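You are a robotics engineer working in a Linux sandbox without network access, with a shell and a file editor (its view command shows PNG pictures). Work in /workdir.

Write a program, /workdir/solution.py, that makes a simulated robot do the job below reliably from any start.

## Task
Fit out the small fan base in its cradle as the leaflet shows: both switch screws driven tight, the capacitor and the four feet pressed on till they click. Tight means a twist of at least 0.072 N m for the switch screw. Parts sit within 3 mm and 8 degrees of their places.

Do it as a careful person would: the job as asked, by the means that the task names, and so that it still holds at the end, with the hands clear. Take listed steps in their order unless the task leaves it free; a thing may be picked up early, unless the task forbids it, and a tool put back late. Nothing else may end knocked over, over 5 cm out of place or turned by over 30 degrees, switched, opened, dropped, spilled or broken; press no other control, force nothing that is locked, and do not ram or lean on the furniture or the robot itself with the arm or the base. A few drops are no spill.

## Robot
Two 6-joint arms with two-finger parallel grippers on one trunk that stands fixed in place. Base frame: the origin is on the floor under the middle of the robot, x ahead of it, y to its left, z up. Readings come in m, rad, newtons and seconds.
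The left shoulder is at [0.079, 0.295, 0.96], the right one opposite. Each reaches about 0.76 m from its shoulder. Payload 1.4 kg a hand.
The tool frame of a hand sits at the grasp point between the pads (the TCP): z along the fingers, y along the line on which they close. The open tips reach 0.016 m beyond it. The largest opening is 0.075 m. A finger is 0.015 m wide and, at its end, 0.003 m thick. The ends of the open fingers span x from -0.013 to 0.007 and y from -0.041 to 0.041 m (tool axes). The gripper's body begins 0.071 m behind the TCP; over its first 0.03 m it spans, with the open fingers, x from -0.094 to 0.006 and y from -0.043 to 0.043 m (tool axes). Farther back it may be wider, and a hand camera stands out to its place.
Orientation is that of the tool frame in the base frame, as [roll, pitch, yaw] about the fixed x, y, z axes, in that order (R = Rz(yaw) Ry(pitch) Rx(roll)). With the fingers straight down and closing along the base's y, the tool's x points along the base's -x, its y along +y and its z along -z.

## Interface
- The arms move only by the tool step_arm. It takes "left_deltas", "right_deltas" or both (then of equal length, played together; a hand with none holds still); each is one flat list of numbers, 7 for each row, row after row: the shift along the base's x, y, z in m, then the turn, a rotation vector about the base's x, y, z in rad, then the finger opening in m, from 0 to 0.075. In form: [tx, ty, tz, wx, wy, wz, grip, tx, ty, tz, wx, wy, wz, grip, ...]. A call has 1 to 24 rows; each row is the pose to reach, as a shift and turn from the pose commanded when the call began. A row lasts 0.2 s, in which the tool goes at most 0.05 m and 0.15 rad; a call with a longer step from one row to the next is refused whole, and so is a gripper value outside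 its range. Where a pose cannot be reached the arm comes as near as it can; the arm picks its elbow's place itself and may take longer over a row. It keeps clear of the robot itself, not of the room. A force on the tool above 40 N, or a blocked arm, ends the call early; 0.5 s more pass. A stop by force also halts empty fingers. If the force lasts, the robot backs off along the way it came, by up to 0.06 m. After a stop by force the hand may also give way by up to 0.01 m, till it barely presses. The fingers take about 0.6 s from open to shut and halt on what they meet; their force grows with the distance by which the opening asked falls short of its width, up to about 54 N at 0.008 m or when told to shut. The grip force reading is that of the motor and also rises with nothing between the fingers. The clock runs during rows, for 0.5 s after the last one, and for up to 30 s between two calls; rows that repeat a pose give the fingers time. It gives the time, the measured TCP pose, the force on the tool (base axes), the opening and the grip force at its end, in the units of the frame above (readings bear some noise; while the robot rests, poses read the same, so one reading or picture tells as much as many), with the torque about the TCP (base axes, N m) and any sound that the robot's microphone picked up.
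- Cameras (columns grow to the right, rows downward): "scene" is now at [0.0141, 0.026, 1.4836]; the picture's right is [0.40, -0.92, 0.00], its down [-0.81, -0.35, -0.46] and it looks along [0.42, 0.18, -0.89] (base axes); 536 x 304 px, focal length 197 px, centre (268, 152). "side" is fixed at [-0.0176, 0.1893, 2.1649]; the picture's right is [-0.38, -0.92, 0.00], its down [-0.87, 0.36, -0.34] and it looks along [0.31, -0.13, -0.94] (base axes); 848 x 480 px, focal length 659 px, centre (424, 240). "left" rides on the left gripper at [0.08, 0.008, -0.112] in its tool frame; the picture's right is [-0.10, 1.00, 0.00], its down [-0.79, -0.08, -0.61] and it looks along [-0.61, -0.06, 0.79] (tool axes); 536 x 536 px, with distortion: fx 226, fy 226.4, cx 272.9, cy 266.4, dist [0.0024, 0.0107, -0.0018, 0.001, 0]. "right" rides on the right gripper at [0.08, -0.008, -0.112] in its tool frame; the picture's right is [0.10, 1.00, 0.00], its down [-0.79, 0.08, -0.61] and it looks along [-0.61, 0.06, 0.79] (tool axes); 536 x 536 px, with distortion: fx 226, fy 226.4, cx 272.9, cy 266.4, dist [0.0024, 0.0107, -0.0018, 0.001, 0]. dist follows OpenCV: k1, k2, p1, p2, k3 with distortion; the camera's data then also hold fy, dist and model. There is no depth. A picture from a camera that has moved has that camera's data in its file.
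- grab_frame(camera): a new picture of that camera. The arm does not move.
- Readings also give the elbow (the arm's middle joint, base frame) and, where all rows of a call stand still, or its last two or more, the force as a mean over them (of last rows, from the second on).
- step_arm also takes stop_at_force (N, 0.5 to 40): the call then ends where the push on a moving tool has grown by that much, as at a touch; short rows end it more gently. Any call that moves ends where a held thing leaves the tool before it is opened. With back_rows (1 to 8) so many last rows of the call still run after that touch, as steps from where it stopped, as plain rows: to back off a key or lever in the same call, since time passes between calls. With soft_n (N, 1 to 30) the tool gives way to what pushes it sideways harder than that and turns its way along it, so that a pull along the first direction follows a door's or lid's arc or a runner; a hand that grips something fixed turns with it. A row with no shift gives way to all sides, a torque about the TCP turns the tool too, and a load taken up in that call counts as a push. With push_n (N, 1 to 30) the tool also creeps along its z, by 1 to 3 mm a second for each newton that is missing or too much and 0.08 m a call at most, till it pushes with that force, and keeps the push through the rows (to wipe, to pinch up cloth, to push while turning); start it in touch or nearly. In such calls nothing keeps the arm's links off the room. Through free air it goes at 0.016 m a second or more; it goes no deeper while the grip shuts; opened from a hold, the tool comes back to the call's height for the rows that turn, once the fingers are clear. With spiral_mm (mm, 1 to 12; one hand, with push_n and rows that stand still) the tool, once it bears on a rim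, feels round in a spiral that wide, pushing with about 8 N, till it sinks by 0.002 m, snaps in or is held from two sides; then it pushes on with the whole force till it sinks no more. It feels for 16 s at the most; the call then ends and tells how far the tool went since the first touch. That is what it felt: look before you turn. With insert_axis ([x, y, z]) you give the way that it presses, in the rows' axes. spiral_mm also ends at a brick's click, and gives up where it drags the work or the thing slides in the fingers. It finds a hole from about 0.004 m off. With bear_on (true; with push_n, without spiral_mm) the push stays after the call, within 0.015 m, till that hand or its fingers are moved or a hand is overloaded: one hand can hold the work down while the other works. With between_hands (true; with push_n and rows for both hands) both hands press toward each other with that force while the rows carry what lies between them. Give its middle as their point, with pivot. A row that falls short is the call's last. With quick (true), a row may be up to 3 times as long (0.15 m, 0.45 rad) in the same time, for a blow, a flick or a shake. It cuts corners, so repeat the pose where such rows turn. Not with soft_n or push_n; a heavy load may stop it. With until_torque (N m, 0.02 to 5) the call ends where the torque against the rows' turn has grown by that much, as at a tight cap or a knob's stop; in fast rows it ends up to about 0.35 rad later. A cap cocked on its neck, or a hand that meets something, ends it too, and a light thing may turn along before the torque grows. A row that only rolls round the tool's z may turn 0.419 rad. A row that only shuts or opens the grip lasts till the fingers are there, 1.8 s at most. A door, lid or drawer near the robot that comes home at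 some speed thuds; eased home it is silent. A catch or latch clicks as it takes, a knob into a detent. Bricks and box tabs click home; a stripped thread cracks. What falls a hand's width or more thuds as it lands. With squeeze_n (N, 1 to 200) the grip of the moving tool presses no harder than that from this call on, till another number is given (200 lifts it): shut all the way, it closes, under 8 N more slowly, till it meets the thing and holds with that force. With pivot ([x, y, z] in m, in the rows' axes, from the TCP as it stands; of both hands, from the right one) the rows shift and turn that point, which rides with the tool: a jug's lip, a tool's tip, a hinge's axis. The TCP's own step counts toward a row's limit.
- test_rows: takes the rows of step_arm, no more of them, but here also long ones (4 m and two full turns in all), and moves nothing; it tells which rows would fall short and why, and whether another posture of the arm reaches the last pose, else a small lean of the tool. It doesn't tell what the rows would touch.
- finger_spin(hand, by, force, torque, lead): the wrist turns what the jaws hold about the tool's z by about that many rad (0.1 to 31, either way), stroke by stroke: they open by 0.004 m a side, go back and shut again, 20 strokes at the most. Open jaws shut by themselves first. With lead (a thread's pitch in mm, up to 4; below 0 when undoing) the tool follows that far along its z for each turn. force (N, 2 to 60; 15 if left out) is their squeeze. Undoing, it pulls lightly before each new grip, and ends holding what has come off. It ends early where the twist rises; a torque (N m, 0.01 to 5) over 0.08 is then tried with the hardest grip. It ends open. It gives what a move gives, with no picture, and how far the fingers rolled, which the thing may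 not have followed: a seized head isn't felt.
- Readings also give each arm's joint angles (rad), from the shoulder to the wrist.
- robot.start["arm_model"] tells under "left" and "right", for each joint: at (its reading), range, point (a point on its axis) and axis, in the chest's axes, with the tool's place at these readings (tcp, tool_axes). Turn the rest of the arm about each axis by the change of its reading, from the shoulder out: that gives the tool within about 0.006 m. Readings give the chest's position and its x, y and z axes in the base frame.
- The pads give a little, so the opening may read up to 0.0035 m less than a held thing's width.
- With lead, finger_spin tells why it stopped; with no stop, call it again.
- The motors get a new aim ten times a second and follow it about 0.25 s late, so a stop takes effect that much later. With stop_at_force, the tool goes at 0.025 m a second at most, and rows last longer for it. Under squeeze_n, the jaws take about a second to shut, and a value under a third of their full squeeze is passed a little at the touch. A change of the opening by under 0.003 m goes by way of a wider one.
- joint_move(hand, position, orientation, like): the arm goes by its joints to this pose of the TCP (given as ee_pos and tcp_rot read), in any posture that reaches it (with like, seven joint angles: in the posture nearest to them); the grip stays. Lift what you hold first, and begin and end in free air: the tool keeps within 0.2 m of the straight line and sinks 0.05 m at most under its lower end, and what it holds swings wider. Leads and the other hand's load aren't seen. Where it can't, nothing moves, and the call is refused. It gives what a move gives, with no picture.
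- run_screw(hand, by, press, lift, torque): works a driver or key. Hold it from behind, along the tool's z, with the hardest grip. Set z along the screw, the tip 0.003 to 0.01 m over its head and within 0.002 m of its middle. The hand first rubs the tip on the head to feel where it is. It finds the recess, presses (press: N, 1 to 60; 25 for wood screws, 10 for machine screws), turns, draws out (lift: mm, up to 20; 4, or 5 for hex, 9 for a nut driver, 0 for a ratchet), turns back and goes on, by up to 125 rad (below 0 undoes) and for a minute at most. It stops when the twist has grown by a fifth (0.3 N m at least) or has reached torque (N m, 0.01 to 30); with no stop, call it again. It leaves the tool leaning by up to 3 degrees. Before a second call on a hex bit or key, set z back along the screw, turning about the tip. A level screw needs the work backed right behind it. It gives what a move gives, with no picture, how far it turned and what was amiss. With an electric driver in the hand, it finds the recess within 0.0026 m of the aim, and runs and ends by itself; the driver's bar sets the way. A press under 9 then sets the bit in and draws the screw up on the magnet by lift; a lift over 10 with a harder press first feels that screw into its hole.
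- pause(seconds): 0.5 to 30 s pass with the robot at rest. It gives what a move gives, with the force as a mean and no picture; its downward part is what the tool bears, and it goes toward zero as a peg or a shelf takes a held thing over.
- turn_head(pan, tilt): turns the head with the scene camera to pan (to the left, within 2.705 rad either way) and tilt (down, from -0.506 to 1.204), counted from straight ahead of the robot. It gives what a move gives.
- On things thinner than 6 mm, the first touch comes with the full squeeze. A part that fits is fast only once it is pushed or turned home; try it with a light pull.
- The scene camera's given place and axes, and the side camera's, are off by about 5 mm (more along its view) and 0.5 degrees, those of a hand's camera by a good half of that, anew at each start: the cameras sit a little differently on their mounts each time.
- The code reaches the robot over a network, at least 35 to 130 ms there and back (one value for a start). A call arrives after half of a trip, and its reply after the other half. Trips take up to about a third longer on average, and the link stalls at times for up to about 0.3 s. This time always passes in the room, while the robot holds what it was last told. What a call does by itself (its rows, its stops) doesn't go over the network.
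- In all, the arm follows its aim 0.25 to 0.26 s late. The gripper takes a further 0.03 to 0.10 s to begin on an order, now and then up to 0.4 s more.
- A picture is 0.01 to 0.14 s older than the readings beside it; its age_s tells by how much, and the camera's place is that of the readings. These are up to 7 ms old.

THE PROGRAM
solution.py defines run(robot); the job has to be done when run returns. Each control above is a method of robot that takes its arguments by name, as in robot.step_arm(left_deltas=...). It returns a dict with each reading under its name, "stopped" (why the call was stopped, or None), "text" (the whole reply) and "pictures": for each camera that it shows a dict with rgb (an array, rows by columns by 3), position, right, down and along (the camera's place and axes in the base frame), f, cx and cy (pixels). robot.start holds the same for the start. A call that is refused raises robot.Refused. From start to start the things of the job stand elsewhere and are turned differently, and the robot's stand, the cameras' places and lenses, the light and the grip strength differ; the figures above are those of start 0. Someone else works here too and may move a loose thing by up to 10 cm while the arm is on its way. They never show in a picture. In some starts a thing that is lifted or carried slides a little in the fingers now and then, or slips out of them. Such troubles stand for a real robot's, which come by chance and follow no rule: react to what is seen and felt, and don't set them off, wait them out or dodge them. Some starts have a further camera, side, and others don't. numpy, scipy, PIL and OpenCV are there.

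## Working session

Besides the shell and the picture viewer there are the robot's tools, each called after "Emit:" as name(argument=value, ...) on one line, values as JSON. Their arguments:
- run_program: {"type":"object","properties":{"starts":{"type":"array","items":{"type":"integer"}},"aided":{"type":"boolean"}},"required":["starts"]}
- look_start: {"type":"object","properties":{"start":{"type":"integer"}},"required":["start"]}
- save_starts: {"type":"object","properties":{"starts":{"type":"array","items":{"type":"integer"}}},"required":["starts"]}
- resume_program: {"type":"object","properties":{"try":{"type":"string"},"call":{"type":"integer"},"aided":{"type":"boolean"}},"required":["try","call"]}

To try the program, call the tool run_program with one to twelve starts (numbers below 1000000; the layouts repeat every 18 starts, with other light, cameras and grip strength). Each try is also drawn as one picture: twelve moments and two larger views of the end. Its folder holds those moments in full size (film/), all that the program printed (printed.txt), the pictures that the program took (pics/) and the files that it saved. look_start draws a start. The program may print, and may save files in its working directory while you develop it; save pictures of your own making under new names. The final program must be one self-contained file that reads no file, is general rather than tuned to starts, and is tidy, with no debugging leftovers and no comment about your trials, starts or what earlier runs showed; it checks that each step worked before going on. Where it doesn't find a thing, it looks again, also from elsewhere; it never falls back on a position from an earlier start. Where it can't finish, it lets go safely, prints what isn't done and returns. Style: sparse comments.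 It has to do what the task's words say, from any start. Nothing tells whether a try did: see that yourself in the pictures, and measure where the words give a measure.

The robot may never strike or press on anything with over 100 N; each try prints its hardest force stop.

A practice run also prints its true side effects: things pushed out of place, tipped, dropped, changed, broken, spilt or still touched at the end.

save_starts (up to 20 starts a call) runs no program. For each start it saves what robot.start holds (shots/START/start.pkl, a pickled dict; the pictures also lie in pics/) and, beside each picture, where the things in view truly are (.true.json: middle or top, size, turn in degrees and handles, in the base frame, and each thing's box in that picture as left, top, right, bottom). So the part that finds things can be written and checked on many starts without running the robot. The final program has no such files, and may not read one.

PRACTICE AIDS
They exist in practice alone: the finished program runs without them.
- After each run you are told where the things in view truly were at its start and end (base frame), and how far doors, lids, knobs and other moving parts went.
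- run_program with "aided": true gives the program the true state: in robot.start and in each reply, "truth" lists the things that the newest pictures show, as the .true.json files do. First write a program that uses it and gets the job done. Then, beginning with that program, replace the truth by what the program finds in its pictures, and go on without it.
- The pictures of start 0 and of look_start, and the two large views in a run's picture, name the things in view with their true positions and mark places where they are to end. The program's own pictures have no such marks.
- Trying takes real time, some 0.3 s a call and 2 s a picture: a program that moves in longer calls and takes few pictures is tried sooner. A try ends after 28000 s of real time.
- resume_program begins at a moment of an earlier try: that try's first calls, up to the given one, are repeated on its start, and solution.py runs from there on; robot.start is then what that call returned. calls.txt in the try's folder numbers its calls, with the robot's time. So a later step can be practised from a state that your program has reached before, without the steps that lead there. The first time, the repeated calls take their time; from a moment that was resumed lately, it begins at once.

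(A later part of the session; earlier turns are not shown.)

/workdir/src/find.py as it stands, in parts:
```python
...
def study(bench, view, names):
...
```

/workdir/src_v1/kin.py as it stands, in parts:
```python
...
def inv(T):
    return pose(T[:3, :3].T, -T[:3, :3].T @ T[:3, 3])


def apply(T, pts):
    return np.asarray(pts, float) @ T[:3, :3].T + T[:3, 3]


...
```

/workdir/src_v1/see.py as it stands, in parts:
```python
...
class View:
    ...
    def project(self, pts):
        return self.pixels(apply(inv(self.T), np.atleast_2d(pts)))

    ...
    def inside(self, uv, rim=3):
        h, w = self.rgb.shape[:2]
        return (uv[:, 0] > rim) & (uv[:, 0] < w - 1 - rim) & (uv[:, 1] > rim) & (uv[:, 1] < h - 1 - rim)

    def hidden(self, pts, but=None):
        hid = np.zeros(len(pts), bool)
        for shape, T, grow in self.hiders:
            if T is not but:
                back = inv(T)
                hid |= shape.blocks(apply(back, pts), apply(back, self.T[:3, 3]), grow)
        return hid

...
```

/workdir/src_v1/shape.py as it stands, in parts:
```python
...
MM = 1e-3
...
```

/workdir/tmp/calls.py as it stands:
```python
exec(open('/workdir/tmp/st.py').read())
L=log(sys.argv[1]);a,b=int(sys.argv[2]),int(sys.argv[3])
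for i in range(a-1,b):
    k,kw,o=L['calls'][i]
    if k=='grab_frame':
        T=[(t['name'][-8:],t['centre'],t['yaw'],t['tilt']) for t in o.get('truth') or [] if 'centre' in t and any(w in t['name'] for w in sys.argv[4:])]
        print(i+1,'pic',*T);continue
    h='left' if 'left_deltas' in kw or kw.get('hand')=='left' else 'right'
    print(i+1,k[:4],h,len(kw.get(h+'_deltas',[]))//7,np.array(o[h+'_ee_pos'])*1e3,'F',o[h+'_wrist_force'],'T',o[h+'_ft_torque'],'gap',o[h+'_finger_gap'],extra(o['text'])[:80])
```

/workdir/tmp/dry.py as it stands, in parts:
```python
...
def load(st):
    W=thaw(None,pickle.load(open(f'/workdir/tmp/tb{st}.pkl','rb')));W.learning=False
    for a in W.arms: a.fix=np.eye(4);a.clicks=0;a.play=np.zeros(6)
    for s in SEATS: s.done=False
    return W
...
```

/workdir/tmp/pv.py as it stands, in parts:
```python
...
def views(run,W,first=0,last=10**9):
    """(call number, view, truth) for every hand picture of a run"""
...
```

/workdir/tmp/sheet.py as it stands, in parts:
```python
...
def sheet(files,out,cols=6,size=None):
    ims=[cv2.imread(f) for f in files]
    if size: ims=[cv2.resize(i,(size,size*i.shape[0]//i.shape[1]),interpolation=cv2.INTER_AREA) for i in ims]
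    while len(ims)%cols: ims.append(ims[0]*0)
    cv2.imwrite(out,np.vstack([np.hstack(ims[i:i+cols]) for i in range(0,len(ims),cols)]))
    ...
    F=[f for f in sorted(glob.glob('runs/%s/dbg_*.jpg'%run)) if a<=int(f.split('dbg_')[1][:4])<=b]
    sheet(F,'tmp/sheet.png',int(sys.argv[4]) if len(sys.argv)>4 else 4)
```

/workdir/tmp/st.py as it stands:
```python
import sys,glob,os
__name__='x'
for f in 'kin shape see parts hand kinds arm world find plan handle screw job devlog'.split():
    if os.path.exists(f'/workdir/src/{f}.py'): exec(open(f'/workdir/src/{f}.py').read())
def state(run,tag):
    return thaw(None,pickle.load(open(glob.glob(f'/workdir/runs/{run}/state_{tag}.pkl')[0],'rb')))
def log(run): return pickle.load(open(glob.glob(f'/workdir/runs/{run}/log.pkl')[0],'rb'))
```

```bash
cd /workdir; awk '$1>=268 && $1<=440' runs/029_start46/log.txt | cut -c1-200 | grep -v shaken; echo; awk '$1>=84 && $1<=347' runs/029_start53/log.txt | cut -c1-200 | grep -v "shaken\|search"
```

```text
268 317s check blue key share 0.87 n 30 base 0.71 [  0.    0.1  -0.1  -7.5 -11.6  -2.1] TRUE [-11, 10, 0] tilt 0
268 317s STEP 3 real 108 s
268 317s CHECKPOINT 3
268 317s move switch left cost 7.5 tilt 54 None 0.0 
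270 325s confirm switch share 0.81 presence 0.91 base 0.00 [ 1.  -2.8 -0.1]
283 334s take switch left q2 1.53 slack 9 room 4 off 1.0 n 4 [ 1.3 -0.2  0.3  7.1 -8.  -6.1] gap 26.9 of 27.3 share 0.62 base 0.00
285 335s gauge share 0.65 n 103 base 0.00 [-0.1 -0.1 -0.1 -6.2 -2.2 14.3]
285 335s held badly
299 353s set down [ 4.3 -9.1  9.6] [ 0.44 -0.26  0.75] [([0.434, -0.241, 0.751], -59.0, 0)]
299 353s move switch left cost 7.5 tilt 54 None 0.0 
301 356s confirm switch share 0.84 presence 0.92 base 0.00 [ 1.5  2.7 -0.5]
318 368s take switch left q2 1.08 slack 9 room 4 off 0.8 n 6 [  0.8  -0.1   0.5   4.1   6.6 -10.4] gap 26.9 of 27.3 share 0.61 base 0.00
320 370s gauge share 0.70 n 104 base 0.00 [-0.3  0.  -0.3 -6.  -9.7  5.4]
320 370s held badly
329 380s set down [ 2.  -2.4 -0.2] [ 0.44 -0.25  0.75] [([0.431, -0.238, 0.751], -59.0, 0)]
329 380s move switch left cost 7.5 tilt 54 None 0.0 
331 383s confirm switch share 0.85 presence 0.91 base 0.00 [ 0.8 -1.2 -0.6]
346 393s take switch left q2 1.11 slack 9 room 4 off 0.8 n 5 [ -0.1   0.6   0.9   6.4   4.3 -10.2] gap 26.9 of 27.3 share 0.57 base 0.00
348 395s gauge share 0.71 n 104 base 0.00 [-0.4  0.  -0.3 -3.2 -6.5 11.6]
348 395s held badly
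357 406s set down [ 1.6 -1.6 -0.2] [ 0.44 -0.25  0.75] [([0.43, -0.238, 0.751], -59.0, 0)]
357 406s move switch left cost 7.5 tilt 54 None 0.0 
359 408s confirm switch share 0.84 presence 0.92 base 0.00 [ 1.2 -1.5 -0.4]
378 421s take switch left q2 1.11 slack 9 room 4 off 0.6 n 7 [-0.3  0.1 -0.5 16.5  7.9 -0.9] gap 26.9 of 27.3 share 0.62 base 0.00
380 422s gauge share 0.65 n 144 base 0.00 [ -0.5   0.4  -0.6   6.3 -39.5  -4.3]
394 436s  aim 13.2 n 5 q2 0.47 [-9.9 -0.7  7.8] aside [0. 0.]
412 450s  aim 13.4 n 8 q2 0.46 [-10.2   0.3   7.6] aside [0. 0.]
430 465s  aim 1.3 n 8 q2 0.34 [ 0.9 -0.1 11.5] aside [-0.46  0.19]
432 466s  dip [-18.8 -13.8  -1.9] xyz [ 0.2 -2.7  2.9] base 0.00 TRUE [-11, 8, 2] tilt 2
434 469s IN switch attempt 2
438 473s check switch share 0.00 n 201 base 0.07 [-0.01 -0.    0.18  0.83 -0.71 -0.76] TRUE [-14, 10, 2] tilt 14
438 473s STEP 4 real 324 s
438 473s CHECKPOINT 4
438 473s move grommet left cost 7.0 tilt 48 None 0.01 
440 478s confirm grommet share 0.78 presence 0.98 base 0.55 [ 0.2 -5.5  0.7]

84 140s check switch share 0.98 n 221 base 0.87 [-0.4  0.1  0.2 -2.4  0.9  3.4] TRUE [2, -2, 0] tilt 0
84 140s STEP 4 real 80 s
84 140s CHECKPOINT 4
84 140s move screw left cost 1.3 tilt 0 None 0.0 
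86 147s confirm screw share 0.62 presence 1.00 base 0.85 [ 1.2 -2.   0.1]
105 160s take screw left q2 1.47 slack 9 room 4 off 12.3 n 7 [ -0.6  -0.9 -11.   -2.6  -0.    3. ] gap 17.8 of 9.0 share 0.65 base 0.85
107 163s move screw left cost 2.4 tilt 6 None 0.0 
109 168s confirm screw share 0.64 presence 0.82 base 0.00 [-0.8  2.5 -0.1]
125 180s take screw left q2 1.62 slack 9 room 3 off 6.7 n 5 [ -6.6   2.8  -1.3 -12.2  -8.9  -0.4] gap 17.8 of 9.0 share 0.34 base 0.00
127 182s move screw left cost 2.9 tilt 0 None 0.0 
129 188s confirm screw share 0.30 presence 0.36 base 0.91 [ 2.  -0.9  0.1]
133 193s move screw left cost 3.6 tilt 34 None 0.0 
135 203s confirm screw share 0.81 presence 0.76 base 0.68 [-1.1  1.1 -0.6]
152 216s take screw left q2 2.22 slack 9 room 3 off 0.6 n 6 [0.4 0.4 0.1 1.1 2.5 1.7] gap 2.6 of 9.0 share 1.00 base 0.00
154 218s move screw left cost 7.7 tilt 16 None 0.0 
156 226s confirm screw share 0.48 presence 0.39 base 0.00 [ 2.2 -2.7  0.3]
160 232s move screw left cost 7.5 tilt 52 None 0.0 
164 248s confirm screw share 0.64 presence 0.90 base 0.89 [ 1.7 -0.6  0. ]
208 284s take screw left q2 2.51 slack 9 room 4 off 1.9 n 16 [-1.6  0.8  0.  -8.8  6.2  4.3] gap 2.2 of 9.0 share 0.00 base 0.00
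210 287s move screw right cost 3.8 tilt 17 None 0.0 rough
214 310s confirm screw share 0.66 presence 0.90 base 0.91 [ 3.6 -0.1 -0.2]
235 326s take screw right q2 0.67 slack 6 room 3 off 0.5 n 8 [  0.1   0.    0.    1.  -29.6  -0.7] gap 7.8 of 9.2 share 0.46 base 0.83
237 327s gauge pinched share 0.68 n 25 turn [  -9.     0.  -171.7] [   0.2   -1.2    0.1   -4.4  -13.8 -118.6]
248 346s set down [-3.8 -1.3 -3.5] [0.34 0.   0.74] [([0.352, -0.003, 0.743], 102.0, 78)]
254 363s move screw right cost 8.3 tilt 38 0 0.0 
258 381s confirm screw share 0.81 presence 0.87 base 0.00 [ 0.4  2.7 -0.2]
272 391s take screw right q2 1.72 slack 9 room 4 off 3.2 n 5 [ 0.9  0.6 -2.7  4.2 18.9 -5.8] gap 17.8 of 9.0 share 0.79 base 0.00
274 394s move screw left cost 9.0 tilt 44 0 0.0 
279 416s confirm screw share 0.90 presence 0.82 base 0.00 [-0.4 -4.7  0.1]
290 425s take screw left q2 2.30 slack 9 room 3 off 0.9 n 3 [-0.7 -0.2  0.7 -5.7 -9.3 -2.9] gap 7.8 of 9.0 share 0.89 base 0.00
292 426s gauge share 0.88 n 16 base 0.00 [-1.   0.3 -0.6 -0.4  0.1 -0.2]
301 441s set down [-2.6  0.5  0.9] [0.34 0.   0.75] [([0.349, 0.007, 0.748], 0.0, 0)]
301 441s move screw left cost 1.1 tilt 0 None 0.0 
303 445s confirm screw share 0.81 presence 0.97 base 0.00 [-0.   2.2 -0.1]
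311 452s take screw left q2 1.71 slack 24 room 12 off 1.0 n 2 [ 0.4  0.  -0.8  2.6 14.6 -8.6] gap 7.8 of 9.0 share 0.72 base 0.00
313 454s gauge share 0.85 n 33 base 0.00 [-0.4 -0.1 -0.3  5.9  0.2  0.1]
329 475s  feel [16.1 -8.2 -8.9] xyz [-2.9 -0.6  5.4] base 0.98 TRUE [1, -5, 7] tilt 2
331 476s  feel [15.4 -7.5 -9.1] xyz [-2.9 -0.6  5.3] base 0.98 TRUE [1, -5, 7] tilt 2
341 484s  aim 1.0 n 4 q2 0.95 [ 1.5 -0.7 12.3] aside [0. 0.]
343 485s  dip [ 11.3 -18.9  19.5] xyz [0.02 0.8  0.05] base 0.97 TRUE [3, -3, 0] tilt 0
343 485s IN screw attempt 0
347 490s check screw share 0.89 n 36 base 0.99 [ -0.1   0.1   1.4  -4.3 -10.4  -0. ] TRUE [3, -3, 0] tilt 0
347 490s STEP 5 real 588 s
347 490s CHECKPOINT 5
347 490s move screw right cost 10.2 tilt 44 0 0.0 
```

```bash
cd /workdir; cat src/parts.py; python tmp/calls.py 029_start46 428 438 "piano switch" | cut -c1-200; ls runs/029_start46/pics | tail -30 | head -12
```

```text
# ---------------------------------------------------------------- the things of the job

TABLE = 0.74
FLOOR, BOSS, POST, RIM = 39.0, 53.35, 76.75, 80.0
POSTS = [(x, y) for x in (56, -56) for y in (81, -81)]


def base_shape():
    s = Shape(3.0, np.array([-0.8, 1, 1]))
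    outer, inner = rect(150, 200, 24.6), rect(144.6, 194.6, 21.9)
    s.prism(outer, 36, RIM, edges='t', solid=False).prism(inner, FLOOR, RIM, edges='t', solid=False, inward=True)
    s.rows = [r for r in s.rows if r[0] < 0.06 or abs(r[1]) > 0.01]
    for k in range(len(outer)):
        s.prism(np.array([inner[k - 1], outer[k - 1], outer[k], inner[k]]), 36, RIM, edges='')
    s.step = 2.0
    for at in POSTS:
        s.prism(disc(14, at), FLOOR, POST, edges='t').mark(disc(6.3, at, 12), POST)
    for y in (-1, 1):
        s.prism(rect(14, 23.1, 3.3, (-34, y * 56.4)), FLOOR, BOSS, edges='t').mark(disc(4.85, (-34, y * 61), 12), BOSS)
    for y in (-33, -11, 11, 33):
        s.mark(rect(20.35, 16.3, 0, (-34, y)), FLOOR)
    return s.mark(disc(23.35, (44, 0), 24), FLOOR).done()


def holes(s, d, y, z):
    return s.mark(disc(d, (0, y), 12), z).mark(disc(d, (0, -y), 12), z)


def key_shape():
    s = Shape(1.5).prism(rect(20.2, 16.2), 1.5, 12.5, edges='bs').prism(rect(23, 19), 12.5, 14.5)
    return s.prism(rect(13.7, 11.7), 14.5, 26).done()


def switch_shape():
    s = Shape(2).prism(rect(27.3, 91.5), 0.2, 15.6).prism(rect(18.2, 138, 3), 0, 3, edges='tB')
    return holes(holes(s, 5.85, 61, 3), 4.55, 50.5, 3).prism(rect(1.5, 72), 15.6, 22, edges='').done()


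def weight_shape():
    return holes(Shape(2).prism(rect(34, 44, 4.2), 0, 18), 5.65, 12, 18).done()


def terminal_shape():
    s = holes(Shape(1.5).prism(rect(15.9, 32, 2.2), 0, 13.8), 4.65, 8, 13.8)
    for at in [(x, y) for x in (-4, 4) for y in (-13, 0, 13)]:
        s.mark(disc(3.55, at, 8), 14.8)
    return s.done()


def grommet_shape():
    s = Shape(1.5).prism(rect(3.3, 13.8), 4, 14.6, edges='ts')
    for x in (-4.15, 4.15):
        s.prism(rect(5, 22, 0, (x, 0)), 0, 14.6)
    s.rows = [r for r in s.rows if abs(r[0]) > 0.00166 or abs(r[1]) > 0.00689]
    return s.done()


def capacitor_shape():
    s = holes(Shape(2).prism(rect(18, 64, 3.9), 0, 4), 4.6, 27, 4)
    can = disc(24, n=24)
    for side in (-1, 1):
        T = pose(rot(EX * side * math.pi / 2), (0, 0, 14.5))
        s.prism(can, 0, 20, T=T, edges='S').prism(can, 20, 21, disc(22, n=24), T=T, edges='tB')
        for y in (13.5, 16):
            first = len(s.rows)
            s.prism(disc(24.1, n=24), y - 1, y, T=T, edges='t', solid=False)
            for r in s.rows[first:]:
                r[6:9] = r[9:12]
    return s.done()


def turned(step, profile, n=24, smooth=(0, 0)):
    """A round thing from (height, diameter) pairs; between the smooth heights its rings do not show."""
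    s, ring = Shape(step), disc(2, n=n)
    for (z0, d0), (z1, d1) in zip(profile, profile[1:]):
        if z1 > z0:
            s.prism(ring * d0 / 2, z0, z1, ring * d1 / 2, edges='S')
    line = np.array([(profile[0][0], 0), *profile, (profile[-1][0], 0)]) * (1, 0.5)
    slopes = [unit(d) for d in np.diff(line, axis=0)]
    for (z, r), below, above in zip(line[1:], slopes, slopes[1:]):
        if below[1] * above[0] > below[0] * above[1] and not smooth[0] < z < smooth[1]:
            for a, b in zip(ring, np.roll(ring, -1, 0)):
                n1, n2 = (np.r_[unit(a + b) * d[0], -d[1]] for d in (above, below))
                s.edge(np.r_[a * r, z], np.r_[b * r, z], n1, n2, True)
    return s.done()


def plate_shape():
    s = Shape(4).prism(rect(143.2, 193.1, 21), 0, 3.2, edges='TB')
    s.step = 2
    for at in POSTS:
        s.mark(disc(7.5, at, 12), 3.2)
    return s.prism(rect(12, 40), 3.2, 12.4).done()


def cradle_shape():
    s = Shape().prism(rect(186, 238), 0, 8, edges='').prism(rect(140, 190, 20), 8, FLOOR, edges='')
    for k in (-1, 1):
        s.prism(rect(50, 10, 0, (0, k * 107.5)), 8, 54, edges='')
        for y in (-58, 58):
            s.prism(rect(10, 34, 0, (k * 82.5, y)), 8, 54, edges='')
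    for x, y, apart, top in ((18, -47, 27, 48), (6, 8, 8, 49), (18, 55, 12, 52), (-34, 0, 50.5, 62)):
        for k in (-1, 1):
            s.prism(rect(4, 4, 0, (x, y + k * apart)), FLOOR, top, edges='')
    return s.done()


BASE, CRADLE = base_shape(), cradle_shape()
DRIVER = turned(2, [(0, 1.2), (4, 5), (60, 5), (60, 13), (68, 18.5), (75, 19.5), (75, 23.4), (127.5, 23.4), (131.6, 15)], 16, (62, 140))
TOOL_BLOCK = Shape(2).prism(rect(60, 60), 0, 46).mark(disc(7, n=10), 46).done()
PARTS_BLOCK = Shape(4).prism(rect(80, 135), 0, 20).done()
FOOT = turned(1.5, [(0, 6), (11.5, 6), (11.5, 20), (21, 20), (24, 16.5)]).mark(disc(16.7, n=24), 24).done()
SCREW = turned(1, [(0, 5), (12, 5), (12, 9), (14.3, 9), (16, 7)], 16)
428 pic ('o switch', [0.58, 0.09, 0.807], -90.0, 3)
429 step left 3 [593.4  94.9 820.9] F [1.9, -1.4, -0.6] T [0.01, 0.05, -0.01] gap 0.0269 
430 pic ('o switch', [0.579, 0.092, 0.815], -90.0, 3)
431 step left 3 [592.6  92.7 810.5] F [-5.0, 1.2, 3.2] T [-0.17, -0.07, -0.04] gap 0.0269 
432 pic ('o switch', [0.581, 0.089, 0.806], -90.0, 2)
433 step left 9 [589.8  94.8 806.2] F [2.7, -0.5, 2.9] T [-0.37, 0.07, 0.08] gap 0.0269 
434 pic ('o switch', [0.581, 0.09, 0.805], -90.0, 1)
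435 step left 5 [593.6  93.8 809.9] F [5.1, -0.1, 1.2] T [-0.11, 0.05, 0.03] gap 0.0269 
436 step left 2 [593.9  93.9 808. ] F [4.5, -1.1, -0.5] T [0.07, 0.09, 0.01] gap 0.0428 
437 step left 6 [600.3  96.6 860.1] F [-0.2, -1.3, -4.8] T [-0.08, -0.02, -0.01] gap 0.0431 
438 pic ('o switch', [0.578, 0.091, 0.806], -90.0, 14)
497_left.json
497_left.png
500_left.json
500_left.png
503_left.json
503_left.png
505_left.json
505_left.png
507_left.json
507_left.png
509_left.json
509_left.png
```

```bash
cd /workdir; cat tmp/o2.py tmp/pv.py; for s in 46 53 43 49 37; do echo == $s; grep -E "search|PATCH" runs/029_start$s/log.txt | awk '$1<60' | tail -4 | cut -c1-420; done
```

```text
exec(open('/workdir/tmp/pv.py').read())
SHORT={'ballast weight':'weight','cord grommet':'grommet','piano switch':'switch','push-in foot':'foot','run capacitor':'capacitor','switch screw':'screw','terminal block':'terminal','vented base plate':'plate','yellow cross screwdriver':'driver'}
for run in sys.argv[1:]:
    t0=time.time()
    W=state(run,'survey');W.things=[];n1=pickle.load(open(f'runs/{run}/state_survey.pkl','rb'))['n'];W.clutter=None
    for a in W.arms: a.tint,a.tint_doubt=np.array([0.12,-0.23]),0.4
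    V=[];TR=[]
    for n,v,tr in views(run,W,0,n1):
        V.append(v)
        for t in tr or []:
            if 'centre' in t and not any(o['name']==t['name'] and np.linalg.norm(np.subtract(o['centre'],t['centre']))<0.004 for o in TR): TR.append(t)
    want={name:NUMBER.get(name,1) for name in KINDS}
    seen=[s for v in V for s in study(W,v,list(want))]
    F=agree(seen,want)
    print(run,len(V),'views %.0f s'%(time.time()-t0),'missing',[n for n in want if sum(s.name==n for s in F)<want[n]])
    b=[t for t in TR if t['name']=='small fan base'];M=W.base@inv(flat(b[0]['centre'][0],b[0]['centre'][1],TABLE,yaw_of(W.base)+wrap(math.radians(b[0]['yaw']+90)-yaw_of(W.base),math.pi))) if b else np.eye(4)
    for s in F:
        c=[(np.linalg.norm((apply(M,t['centre'])-s.at)[:2]),t) for t in TR if SHORT.get(t['name'],t['name'].replace('piano ',''))==s.name]
        d,t=min(c,key=lambda x:x[0]) if c else (9,None)
        if t is not None and (d>0.006 or s.name=='plate' or s.merit<5): print('   ',s.name,s.rest,'merit %.1f'%s.merit,'d %.1f'%(d*1e3),'dz %.1f'%((s.at[2]-t['centre'][2])*1e3),'tilt %.1f/%s'%(np.degrees(np.arccos(s.T[2,2])),t['tilt']),'yaw %.1f'%np.degrees(wrap(yaw_of(s.T)-math.radians(t['yaw']+90)-yaw_of(M),math.pi)))
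    print('    plates',[(round(float(s.score),2),np.round(s.at*1e3).astype(int).tolist()) for s in seen if s.name=='plate'])
exec(open('/workdir/tmp/st.py').read())
import json
def views(run,W,first=0,last=10**9):
    """(call number, view, truth) for every hand picture of a run"""
    L=log(run);files=sorted(glob.glob(f'/workdir/runs/{run}/pics/*.png'),key=lambda f:int(f.split('/')[-1].split('_')[0]))
    G=[(i,c) for i,c in enumerate(L['calls']) if c[0]=='grab_frame'];files=files[len(files)-len(G):]
    n0=len(open(glob.glob(f'/workdir/runs/{run}/calls.txt')[0]).read().strip().split('\n'))-len(L['calls'])
    class Cam:
        def grab_frame(s,camera): return {'pictures':{camera:s.d}}
    W.robot=Cam()
    for f,(i,c) in zip(files,G):
        cam=c[1]['camera']
        if cam not in HANDS or not first<=n0+i+1<=last: continue
        r=next((L['calls'][k][2] for k in range(i,-1,-1) if cam+'_joint angles' in L['calls'][k][2]),L['start'])
        W.robot.d=dict(c[2]['pictures'][cam],rgb=cv2.imread(f)[...,::-1].copy())
        for a in W.arms: a.note(r);a.play=np.zeros(6);a.fix=np.eye(4)
        yield n0+i+1,W.look(W.arms[HANDS.index(cam)]),c[2].get('truth')
class Quiet:
    n=0;t=0;truth=None;log=sys.stdout
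SPY=Quiet()
== 46
44 80s search [('capacitor', 0, 8.0), ('screw', 0, 7.0), ('plate', 0, 6.7), ('blue key', 0, 5.6), ('yellow key', 0, 5.4), ('screw', 0, 5.2), ('foot', 0, 1.2), ('red key', 0, 0.8), ('driver', 0, 0.8)] missing []
44 80s search [('capacitor', 0, 8.0), ('screw', 0, 7.0), ('plate', 0, 6.7), ('blue key', 0, 5.6), ('yellow key', 0, 5.4), ('screw', 0, 5.2), ('foot', 0, 1.2), ('red key', 0, 0.8), ('driver', 0, 0.8)] missing []
46 90s search [('capacitor', 0, 8.0), ('screw', 0, 7.0), ('plate', 0, 6.7), ('blue key', 0, 5.6), ('yellow key', 0, 5.4), ('screw', 0, 5.2), ('driver', 0, 1.2), ('foot', 0, 1.2), ('red key', 0, 0.8)] missing []
46 90s PATCH foot [ -61. -130.   12.] 137.0 180 had [(array([-126.7, -271.4,   12.4]), 0), (array([-196.5, -178.1,   12.2]), 0), (array([ -44.6, -331.3,   12. ]), 0), (array([ -60.9, -129.9,   12. ]), 0)]
== 53
46 89s search [('yellow key', 0, 8.0), ('terminal', 0, 7.6), ('tool block', 0, 7.4), ('red key', 0, 7.1), ('grommet', 0, 6.6), ('capacitor', 0, 5.8), ('screw', 0, 2.2), ('screw', 0, 1.3), ('driver', 0, 1.2)] missing []
46 89s search [('yellow key', 0, 8.0), ('terminal', 0, 7.6), ('tool block', 0, 7.4), ('red key', 0, 7.1), ('grommet', 0, 6.6), ('capacitor', 0, 5.8), ('screw', 0, 2.2), ('screw', 0, 1.3), ('driver', 0, 1.2)] missing []
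48 99s search [('yellow key', 0, 8.0), ('terminal', 0, 7.6), ('red key', 0, 7.1), ('grommet', 0, 6.6), ('screw', 0, 2.2), ('driver', 0, 1.6), ('screw', 0, 1.3)] missing []
48 99s PATCH screw [ -90. -127.    3.] -170.0 78 had [(array([-129.9,  127.7,    8. ]), 0), (array([ -94.3, -125.8,    7.9]), 0)]
== 43
56 129s search [('yellow key', 0, 8.7), ('red key', 0, 8.4), ('plate', 0, 7.6), ('foot', 0, 6.9), ('foot', 0, 6.7), ('foot', 2, 6.3), ('screw', 0, 5.1), ('capacitor', 0, 4.3), ('blue key', 0, 4.3), ('screw', 0, 4.2), ('driver', 0, 2.6)] missing []
58 134s search [('foot', 2, 9.0), ('yellow key', 0, 8.7), ('red key', 0, 8.4), ('plate', 0, 7.6), ('foot', 0, 6.7), ('capacitor', 0, 5.5), ('screw', 0, 5.1), ('blue key', 0, 4.3), ('screw', 0, 4.2), ('driver', 0, 2.8)] missing []
58 134s PATCH plate [ 18. 257.  18.] -104.0 0 had [(array([ 25.9, 259.4,  25. ]), 0)]
58 134s PATCH foot [  69. -153.    8.] 56.0 58 had [(array([-160.6, -222.6,   12.2]), 0), (array([ 122. , -155.1,   11.6]), 0), (array([  66.2, -319.5,    9.9]), 2), (array([  60.9, -152.2,   12. ]), 0)]
== 49
44 90s search [('blue key', 0, 8.4), ('tool block', 0, 7.0), ('driver', 0, 6.2), ('red key', 0, 6.2), ('screw', 0, 5.5), ('capacitor', 0, 0.5), ('screw', 1, 0.5)] missing []
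44 90s search [('blue key', 0, 8.4), ('tool block', 0, 7.0), ('driver', 0, 6.2), ('red key', 0, 6.2), ('screw', 0, 5.5), ('capacitor', 0, 0.5), ('screw', 1, 0.5)] missing []
47 104s search [('blue key', 0, 8.4), ('tool block', 0, 7.0), ('driver', 0, 6.2), ('red key', 0, 6.2), ('screw', 0, 5.7), ('capacitor', 0, 0.5), ('screw', 1, 0.5)] missing []
47 104s PATCH screw [107. -47.   8.] -166.0 0 had [(array([ -82.5, -341.1,    7.9]), 0), (array([ -79.6, -349.4,    4. ]), 1)]
== 37
44 81s search [('blue key', 0, 8.7), ('red key', 0, 8.5), ('grommet', 0, 6.6), ('screw', 0, 5.7), ('yellow key', 0, 3.7), ('driver', 0, 2.8)] missing []
47 97s search [('red key', 0, 8.5), ('grommet', 0, 6.6), ('screw', 0, 5.7), ('yellow key', 0, 3.7), ('driver', 0, 2.8)] missing []
49 100s search [('red key', 0, 8.5), ('screw', 0, 6.9), ('grommet', 0, 6.6), ('driver', 0, 3.9), ('yellow key', 0, 3.7)] missing []
49 100s PATCH driver [  58. -280.   71.] -86.0 1 had [(array([  61.9, -272.8,   71.9]), 0)]
```

```bash
cd /workdir; cat > tmp/q.py <<'E'
exec(open('/workdir/tmp/pv.py').read())
ims=[]
for run,name,at in (('029_start46','foot',(-61,-130,12)),('029_start53','screw',(-90,-127,3)),('029_start43','foot',(69,-153,8)),('029_start49','screw',(107,-47,8)),('029_start39','foot',(103,-64,12))):
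    W=state(run,'survey');W.things=[];n1=pickle.load(open(f'runs/{run}/state_survey.pkl','rb'))['n'];W.clutter=None
    p=apply(W.base,np.array(at)*MM);print(run);row=[]
    for n,v,tr in views(run,W,0,n1):
        d=np.linalg.norm(v.T[:3,3]-p)
        uv=v.project(p[None])
        if d>0.42 or not v.inside(uv)[0] or apply(inv(v.T),p[None])[0,2]<0.02: continue
        hid=v.hidden(p[None])[0]
        S=[s for s in study(W,v,[name]) if np.linalg.norm(s.at-p)<0.02]
        print(' ',n,'d %.0f'%(d*1e3),'hid'*int(hid),[(s.rest,round(float(s.score),2),np.round(s.dbg,2).tolist()) for s in S])
        if not hid:
            x,y=uv[0];k=5;M=np.array([[k,0,100-k*x],[0,k,100-k*y]]);im=cv2.warpAffine(v.rgb,M,(200,200),flags=cv2.INTER_CUBIC)[::-1,::-1,::-1].copy()
            cv2.putText(im,str(n),(3,14),0,0.5,(0,0,255),1);row.append((d,im))
    row=[r[1] for r in sorted(row,key=lambda r:r[0])[:6]]
    ims.append(np.hstack(row+[np.zeros((200,200,3),np.uint8)]*(6-len(row))))
cv2.imwrite('tmp/sheet.png',np.vstack(ims))
E
time python tmp/q.py
```

```text
029_start46
  8 d 358  [(0, 0.47, [0.64, 0.01, -0.43, 12.0]), (2, 0.29, [0.53, 0.02, -0.43, 12.0]), (1, 0.36, [0.62, 0.03, -0.43, 12.0])]
  13 d 376 hid []
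  15 d 351  []
  19 d 390  [(2, 0.37, [0.62, 0.02, -0.41, 10.0]), (0, 0.31, [0.57, 0.02, -0.41, 10.0]), (1, 0.28, [0.57, 0.03, -0.41, 10.0])]
  30 d 336  [(0, 0.42, [0.58, 0.01, -0.1, 12.0]), (1, 0.24, [0.46, 0.02, -0.1, 12.0]), (3, 0.53, [0.8, 0.03, -0.1, 12.0])]
  33 d 341  [(2, 0.29, [0.62, 0.03, -0.42, 9.0]), (2, -0.01, [0.34, 0.04, -0.42, 9.0]), (1, 0.11, [0.47, 0.04, -0.42, 9.0])]
  37 d 366  [(0, 0.31, [0.56, 0.02, -0.29, 9.0]), (1, 0.28, [0.56, 0.03, -0.29, 9.0]), (1, 0.38, [0.67, 0.03, -0.29, 9.0])]
  43 d 312  []
029_start53
  8 d 378  [(0, 0.26, [0.73, 0.05, -0.41, 10.0]), (1, 0.16, [0.64, 0.05, -0.41, 10.0]), (1, 0.02, [0.5, 0.05, -0.41, 10.0])]
  13 d 371  []
  15 d 354  [(1, 0.06, [0.6, 0.06, -0.43, 12.0]), (1, 0.02, [0.59, 0.07, -0.43, 12.0]), (0, 0.08, [0.73, 0.08, -0.43, 12.0])]
  19 d 386  [(0, 0.48, [0.74, 0.04, -0.28, 16.0]), (1, 0.24, [0.58, 0.05, -0.28, 16.0]), (2, 0.02, [0.38, 0.05, -0.28, 16.0])]
  25 d 383  []
  29 d 352  [(1, 0.29, [0.71, 0.04, -0.44, 11.0]), (1, 0.07, [0.54, 0.05, -0.44, 11.0])]
  31 d 318  [(1, 0.16, [0.49, 0.03, -0.4, 9.0]), (1, 0.21, [0.6, 0.04, -0.4, 9.0])]
  34 d 335  [(1, 0.03, [0.45, 0.05, -0.24, 12.0]), (1, 0.03, [0.51, 0.06, -0.24, 12.0]), (0, -0.08, [0.53, 0.08, -0.24, 12.0])]
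  38 d 332  []
  40 d 406 hid []
  44 d 342  [(1, 0.43, [0.71, 0.03, -0.17, 10.0]), (1, -0.03, [0.42, 0.05, -0.17, 10.0])]
029_start43
  10 d 372  [(0, 0.39, [0.53, 0.02, -0.32, 16.0]), (2, 0.41, [0.6, 0.03, -0.32, 16.0]), (1, 0.14, [0.38, 0.03, -0.32, 16.0])]
  13 d 401  []
  15 d 420 hid []
  25 d 377  [(0, 0.45, [0.57, 0.02, -0.32, 16.0]), (3, 0.28, [0.49, 0.03, -0.32, 16.0]), (1, 0.38, [0.59, 0.03, -0.32, 16.0])]
  34 d 348  [(0, 0.37, [0.52, 0.02, -0.28, 16.0]), (2, 0.41, [0.62, 0.03, -0.28, 16.0]), (2, 0.21, [0.44, 0.03, -0.28, 16.0])]
  42 d 328  [(0, 0.61, [0.73, 0.02, -0.26, 16.0]), (1, 0.58, [0.76, 0.03, -0.26, 16.0]), (3, 0.45, [0.65, 0.03, -0.26, 16.0])]
  51 d 368  [(0, 0.54, [0.62, 0.01, -0.28, 16.0]), (2, 0.45, [0.62, 0.02, -0.28, 16.0]), (2, 0.43, [0.63, 0.03, -0.28, 16.0])]
  58 d 340  [(1, 0.52, [0.66, 0.02, -0.28, 16.0]), (0, 0.45, [0.63, 0.03, -0.28, 16.0]), (2, 0.17, [0.43, 0.04, -0.28, 16.0])]
029_start49
  10 d 383 hid []
  12 d 391 hid []
  14 d 403 hid []
  20 d 298  []
  25 d 335  [(0, 0.27, [0.52, 0.03, -0.18, 14.0]), (2, 0.11, [0.46, 0.05, -0.18, 14.0])]
  30 d 404 hid []
  35 d 388 hid []
  43 d 352 hid []
029_start39
  8 d 379 hid []
  10 d 352 hid []
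  13 d 357 hid []
  15 d 404 hid []
  21 d 334 hid []
  25 d 372 hid []
  29 d 367 hid []
  32 d 391 hid []
  34 d 345 hid []
  42 d 344 hid []
  45 d 416 hid []
  91 d 211 hid []
real	0m7.831s
user	0m11.667s
sys	0m0.128s
```

View /workdir/tmp/sheet.png

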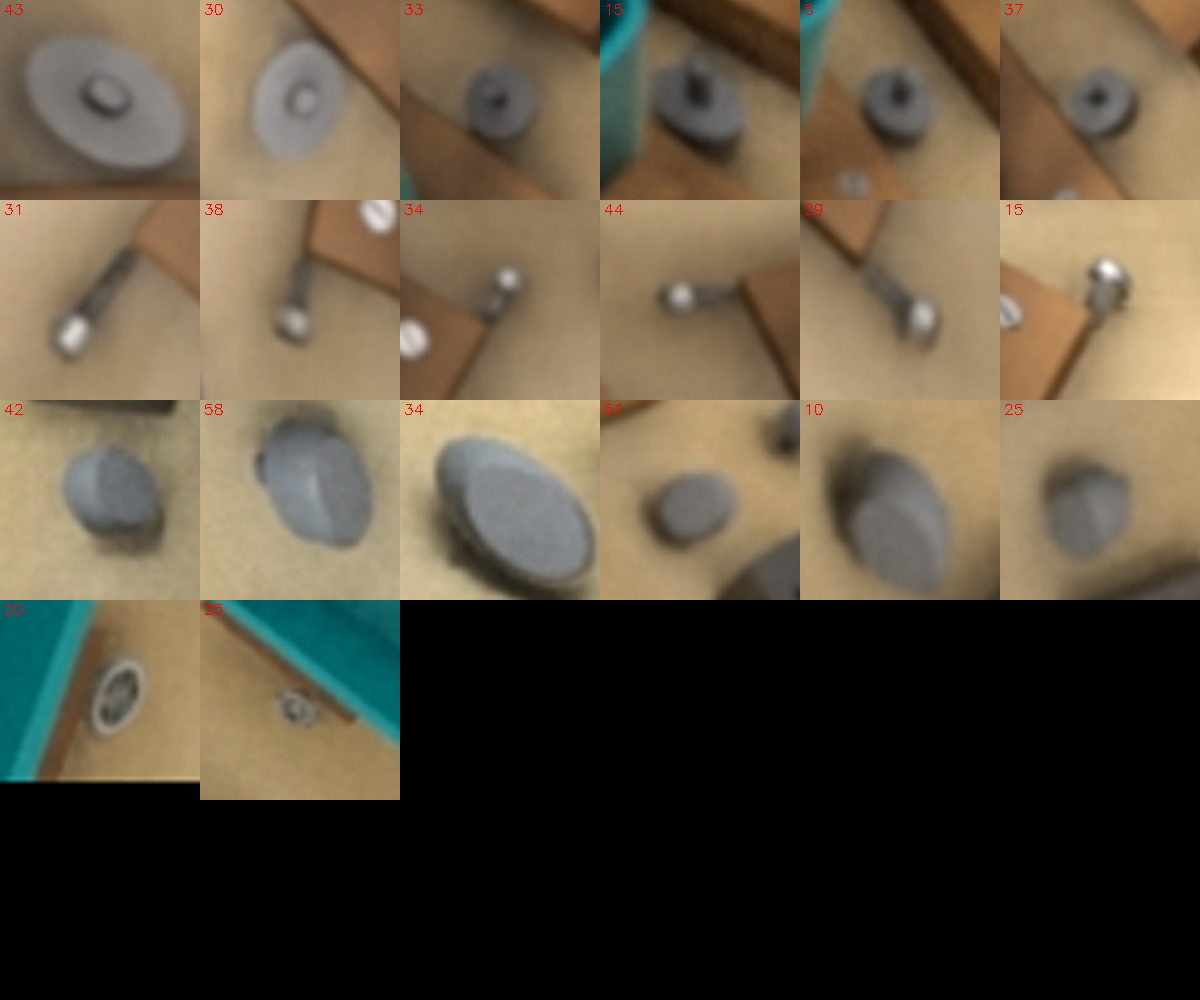

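```bash
cd /workdir; grep -h " check " runs/02[6-9]_start*/log.txt | cut -d' ' -f4- | sort | cut -c1-130; grep -h " gauge share" runs/029_start*/log.txt | awk '{print $5}' | sort | tr '\n' ' '; echo; grep -h " confirm " runs/029_start*/log.txt | awk '{ if ($5=="key") print $4"key",$7,$9; else print $4,$6,$8}' | sort | awk '{a[$1]=a[$1]" "$2"/"$3} END {for (k in a) print k, a[k]}'
```

```text
blue key share 0.87 n 30 base 0.71 [  0.    0.1  -0.1  -7.5 -11.6  -2.1] TRUE [-11, 10, 0] tilt 0
blue key share 0.92 n 125 base 0.96 [ 0.3  0.2  0.9 14.1  1.6 -1.9] TRUE [-14, 16, 0] tilt 0
capacitor share 0.86 n 243 base 0.90 [-0.1  0.3  0.6 -3.3 -1.5  2.6] TRUE [-4, 2, 0] tilt 0
capacitor share 0.93 n 270 base 0.90 [ -0.3  -0.    0.5  -0.5 -14.5  -0.2] TRUE [1, -2, 0] tilt 0
capacitor share 0.97 n 229 base 0.92 [  0.1  -0.    0.1   1.  -10.8   0.7] TRUE [3, -3, 0] tilt 0
capacitor share 0.98 n 258 base 0.93 [ -0.2   0.    0.3  -0.7 -13.    1.2] TRUE [-3, -2, 0] tilt 0
foot share 0.53 n 68 base 1.00 [ 0.  -0.  -2.6 -5.4  1.4  0. ] TRUE [-13, 9, -1] tilt 0
foot share 0.57 n 63 base 1.00 [-0.1  0.1 -1.1 -2.  -3.8 -0. ] TRUE [-12, 6, -1] tilt 0
foot share 0.69 n 84 base 0.86 [  0.2  -0.    0.4  -3.9 -10.4  -0. ] TRUE [-9, 6, -1] tilt 0
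foot share 0.70 n 60 base 0.88 [ 0.1  0.1  0.5 -3.9 14.4 -0. ] TRUE [-1, -13, -1] tilt 0
foot share 0.73 n 60 base 0.98 [ 0.   0.2  0.5 -1.7 -3.8 -0. ] TRUE [1, -10, -1] tilt 0
foot share 0.80 n 55 base 0.73 [-0.1 -0.6 -1.9 32.3 -6.1 -0.2] TRUE [-9, 9, -1] tilt 0
foot share 0.80 n 55 base 0.81 [-0.1 -0.1 -1.2 -1.5 18.2  0. ] TRUE [1, 3, -1] tilt 0
foot share 0.83 n 53 base 0.87 [  0.    0.   -1.  -15.5   8.7   0. ] TRUE [-4, -1, -1] tilt 0
foot share 0.83 n 60 base 0.98 [-0.2 -0.   1.2 -2.6 -3.8  0. ] TRUE [-3, -9, -1] tilt 0
foot share 0.86 n 56 base 0.86 [-0.1 -0.3 -1.1 -1.3 19.4  0. ] TRUE [4, 3, -1] tilt 0
foot share 0.94 n 53 base 0.91 [ -0.   -0.   -0.7 -14.9   9.   -0. ] TRUE [-1, -2, -1] tilt 0
foot share 0.95 n 77 base 0.69 [ 0.2 -0.1 -1.5  9.1 49.8  0. ] TRUE [2, -2, -1] tilt 0
foot share 0.97 n 60 base 0.96 [ -0.2   0.1   1.5  -7.3 -13.9   0. ] TRUE [2, -11, -1] tilt 0
grommet share 0.79 n 62 base 0.55 [ 0.   0.  -0.9  4.9  7.6 -0.8] TRUE [-11, 10, -1] tilt 0
grommet share 0.95 n 62 base 0.75 [ 0.2  0.1 -0.6 -4.2 -8.5 -0.3] TRUE [0, -3, -1] tilt 0
grommet share 0.97 n 59 base 0.83 [ 0.   0.1 -1.   1.1 20.   3.2] TRUE [3, -2, -1] tilt 0
grommet share 0.98 n 62 base 0.90 [-0.  -0.1 -0.7 -2.1 -7.4  5.5] TRUE [2, 3, -1] tilt 0
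grommet share 1.00 n 62 base 0.86 [  0.1   0.   -0.5   0.6 -14.7   3.1] TRUE [2, -4, -1] tilt 0
plate share 0.69 n 223 base 0.84 [ 0.3  0.9  0.9  0.8  4.4 -0.3] TRUE [-3, -2, 0] tilt 0
plate share 0.70 n 213 base 1.00 [ 0.2  0.3  1.6  3.8  3.7 -0.1] TRUE [-12, 8, 0] tilt 0
plate share 0.71 n 207 base 0.96 [ 0.   0.1  1.8  2.1 -0.9 -1. ] TRUE [2, 3, 0] tilt 0
red key share 0.79 n 98 base 0.96 [-0.3 -0.2 -0.2  4.7  2.2  5.5] TRUE [-16, 15, 0] tilt 0
red key share 0.87 n 122 base 0.97 [ 0.2 -0.2  0.2  1.9 -3.8 -2.5] TRUE [-6, 1, 0] tilt 0
red key share 0.91 n 23 base 0.71 [-0.  -0.1  0.1  7.2 -4.5 -5.3] TRUE [-12, 8, 0] tilt 0
screw share 0.33 n 36 base 0.96 [ 0.2  0.1  2.9 -4.1 11.1  0. ] TRUE [48, -26, -15] tilt 78
screw share 0.44 n 36 base 0.97 [  0.3   0.3   3.6 -17.4  19.3   0. ] TRUE [15, -1, 3] tilt 42
screw share 0.51 n 37 base 0.92 [-0.1 -0.1 -2.1  4.2 -6.1 -0. ] TRUE [-4, -6, -15] tilt 78
screw share 0.70 n 37 base 0.81 [-0.  -0.1  0.9 10.  -6.6 -0. ] TRUE [2, -2, 0] tilt 0
screw share 0.75 n 36 base 0.93 [-0.   0.   0.4 -1.3 -1.2  0. ] TRUE [-6, 1, 0] tilt 0
screw share 0.86 n 36 base 0.94 [ -0.   -0.1   0.5   4.4 -10.    0. ] TRUE [2, -10, 0] tilt 0
screw share 0.86 n 36 base 0.94 [-0.1 -0.1  1.1  6.9 -5.5  0. ] TRUE [-5, 2, 0] tilt 0
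screw share 0.89 n 36 base 0.99 [ -0.1   0.1   1.4  -4.3 -10.4  -0. ] TRUE [3, -3, 0] tilt 0
screw share 0.93 n 30 base 0.93 [-0.  -0.   0.5  0.2 -9.5 -0. ] TRUE [3, -10, 0] tilt 0
switch share 0.00 n 201 base 0.07 [-0.01 -0.    0.18  0.83 -0.71 -0.76] TRUE [-14, 10, 2] tilt 14
switch share 0.89 n 249 base 0.98 [ 0.4  0.3  0.7  7.8 -8.7 -1.9] TRUE [0, -3, 0] tilt 0
switch share 0.90 n 229 base 0.98 [ -0.4   0.1  -0.   -6.1 -13.7  -0.4] TRUE [-6, 1, 0] tilt 0
switch share 0.91 n 245 base 0.99 [-0.3  0.2  0.3  6.8  5.5 -0.5] TRUE [0, -11, 0] tilt 0
switch share 0.92 n 212 base 0.99 [-0.3  0.4 -0.4 -8.7  7.8  0.8] TRUE [0, -10, 0] tilt 0
switch share 0.92 n 230 base 0.95 [ 0.3  0.   1.9 23.2  1.1 -3. ] TRUE [-15, 16, 0] tilt 0
switch share 0.93 n 225 base 1.00 [ -0.2   0.4   0.3   0.7 -24.4  -3.6] TRUE [5, 5, 0] tilt 0
switch share 0.93 n 245 base 0.96 [ -0.3  -0.2  -0.2 -11.3 -27.    1.6] TRUE [10, 0, 0] tilt 0
switch share 0.94 n 226 base 0.99 [  0.1   0.3  -0.1 -13.8  -8.8  -5.6] TRUE [13, -2, 0] tilt 0
switch share 0.94 n 227 base 0.99 [ 0.2  0.3  0.2 -8.5 15.8  3.3] TRUE [-6, 1, 0] tilt 0
switch share 0.98 n 221 base 0.87 [-0.4  0.1  0.2 -2.4  0.9  3.4] TRUE [2, -2, 0] tilt 0
terminal share 0.87 n 158 base 0.91 [ -0.1  -0.   -0.3   1.2  -9.5 -12.2] TRUE [-4, 2, 0] tilt 0
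terminal share 0.91 n 158 base 0.79 [ 0.6  0.4 -0.2  4.7 -9.6  5.9] TRUE [2, -2, 0] tilt 0
terminal share 0.91 n 183 base 0.84 [  0.3  -0.1   0.2  -8.2  -6.7 -17.5] TRUE [3, -3, 0] tilt 0
terminal share 0.94 n 158 base 0.88 [ 0.2 -0.1 -0.4  2.8  8.3  5.2] TRUE [-3, -1, 0] tilt 0
weight share 0.98 n 145 base 0.89 [ 0.3  0.4  0.1  1.2 -9.9  5.1] TRUE [2, -2, 0] tilt 0
weight share 0.99 n 120 base 0.89 [ -0.    0.1  -0.2   2.3 -17.9   6.9] TRUE [2, -3, 0] tilt 0
white key share 0.89 n 36 base 0.73 [-0.1  0.1  0.4 -2.9 -0.5 -5.8] TRUE [-13, 9, 0] tilt 0
white key share 0.93 n 117 base 0.95 [-0.2 -0.1 -0.3  3.2  1.7 -8.4] TRUE [-6, 1, 0] tilt 0
white key share 0.95 n 122 base 0.96 [ 0.2  0.   1.6 -9.8  0.2  1.6] TRUE [-16, 16, 0] tilt 0
yellow key share 0.75 n 8 base 0.69 [ 0.1  0.  10.4  3.1  3.  -0.7] TRUE [-12, 10, 0] tilt 0
yellow key share 0.89 n 122 base 0.93 [ 0.3 -0.2  0.6 -8.  -2.4 -3.6] TRUE [2, 2, 0] tilt 0
yellow key share 0.94 n 132 base 0.93 [-0.3  0.3 -0.1  9.2 -4.7  3.5] TRUE [-6, 1, 0] tilt 0
yellow key share 0.98 n 62 base 0.91 [-0.1  0.1  0.8  0.9 -8.6 11.7] TRUE [6, 6, 0] tilt 0
yellow key share 1.00 n 17 base 0.69 [-0.  -0.1  0.3  8.4 -4.  -5. ] TRUE [-12, 9, 0] tilt 0
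0.00 0.36 0.43 0.45 0.49 0.58 0.62 0.62 0.63 0.64 0.65 0.65 0.67 0.68 0.69 0.69 0.70 0.70 0.71 0.71 0.71 0.71 0.74 0.75 0.75 0.76 0.76 0.76 0.76 0.77 0.78 0.79 0.79 0.79 0.82 0.82 0.82 0.83 0.83 0.84 0.85 0.86 0.86 0.87 0.87 0.88 0.89 0.90 0.91 0.91 0.91 0.92 0.92 0.94 0.95 0.95 0.95 0.96 0.96 0.97 0.98 0.98 0.98 0.98 
switch  0.81/0.91 0.84/0.92 0.84/0.92 0.85/0.91 0.85/0.98 0.86/0.98 0.88/0.98 0.92/0.97 0.92/0.97 0.92/0.99
bluekey  0.71/0.99 0.76/0.98 0.82/0.92
weight  0.06/0.00 0.14/0.42 0.16/0.98 0.17/0.09 0.27/0.47 0.33/0.46 0.72/0.97 0.79/0.95 0.81/0.97 0.81/0.97 0.85/0.94 0.86/0.99 0.87/0.90 0.90/0.90 0.90/0.96 0.92/0.93 0.92/0.98 0.92/0.98 0.92/0.99 0.93/0.95 0.95/0.98 0.97/0.89 0.97/0.93 0.98/0.95 0.99/0.99
terminal  0.66/0.92 0.72/0.93 0.72/0.93 0.84/0.93 0.89/0.92
capacitor  0.89/0.92
plate  0.27/0.94 0.37/0.96 0.62/0.99 0.64/1.00 0.65/0.99 0.68/1.00 0.70/1.00 0.70/1.00 0.71/1.00 0.72/1.00 0.73/0.98 0.74/0.99 0.74/1.00 0.75/0.99 0.76/0.96 0.77/0.98 0.78/1.00 0.81/0.98 0.83/1.00 0.84/1.00 0.84/1.00 0.88/1.00 0.89/1.00
foot  0.00/0.00 0.16/0.14 0.20/0.16 0.35/0.85 0.37/0.74 0.38/0.86 0.39/0.68 0.41/0.91 0.53/0.96 0.54/0.86 0.56/1.00 0.61/0.97 0.63/0.99 0.65/0.98 0.66/0.92 0.68/1.00 0.71/1.00 0.76/0.99 0.76/0.99 0.79/0.98 0.79/0.99 0.80/1.00 0.81/0.99 0.81/0.99 0.81/1.00 0.84/0.99 0.84/0.99 0.84/1.00 0.86/0.99 0.86/0.99 0.86/1.00 0.87/0.98 0.87/1.00 0.87/1.00 0.88/0.99 0.93/0.98 0.95/0.98 0.95/1.00 0.96/1.00 0.97/1.00 0.98/0.98
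whitekey  0.66/0.79 0.81/0.98
redkey  0.64/0.93 0.77/0.99 0.80/0.97
yellowkey  0.74/1.00 0.80/0.99 0.81/0.87 0.85/1.00 0.90/0.98 0.91/0.67
screw  0.00/0.00 0.00/0.00 0.30/0.36 0.33/0.19 0.43/0.66 0.48/0.39 0.48/0.96 0.49/0.87 0.51/0.72 0.56/0.78 0.58/0.62 0.60/0.50 0.60/0.73 0.60/0.80 0.62/0.85 0.62/1.00 0.64/0.82 0.64/0.90 0.66/0.74 0.66/0.90 0.67/0.59 0.68/0.86 0.69/0.91 0.72/0.92 0.72/1.00 0.77/0.74 0.77/0.75 0.79/0.86 0.81/0.76 0.81/0.87 0.81/0.97 0.84/0.97 0.86/0.83 0.87/0.73 0.90/0.82
grommet  0.78/0.98 0.83/1.00 0.85/1.00 0.92/0.96 0.97/0.97
```

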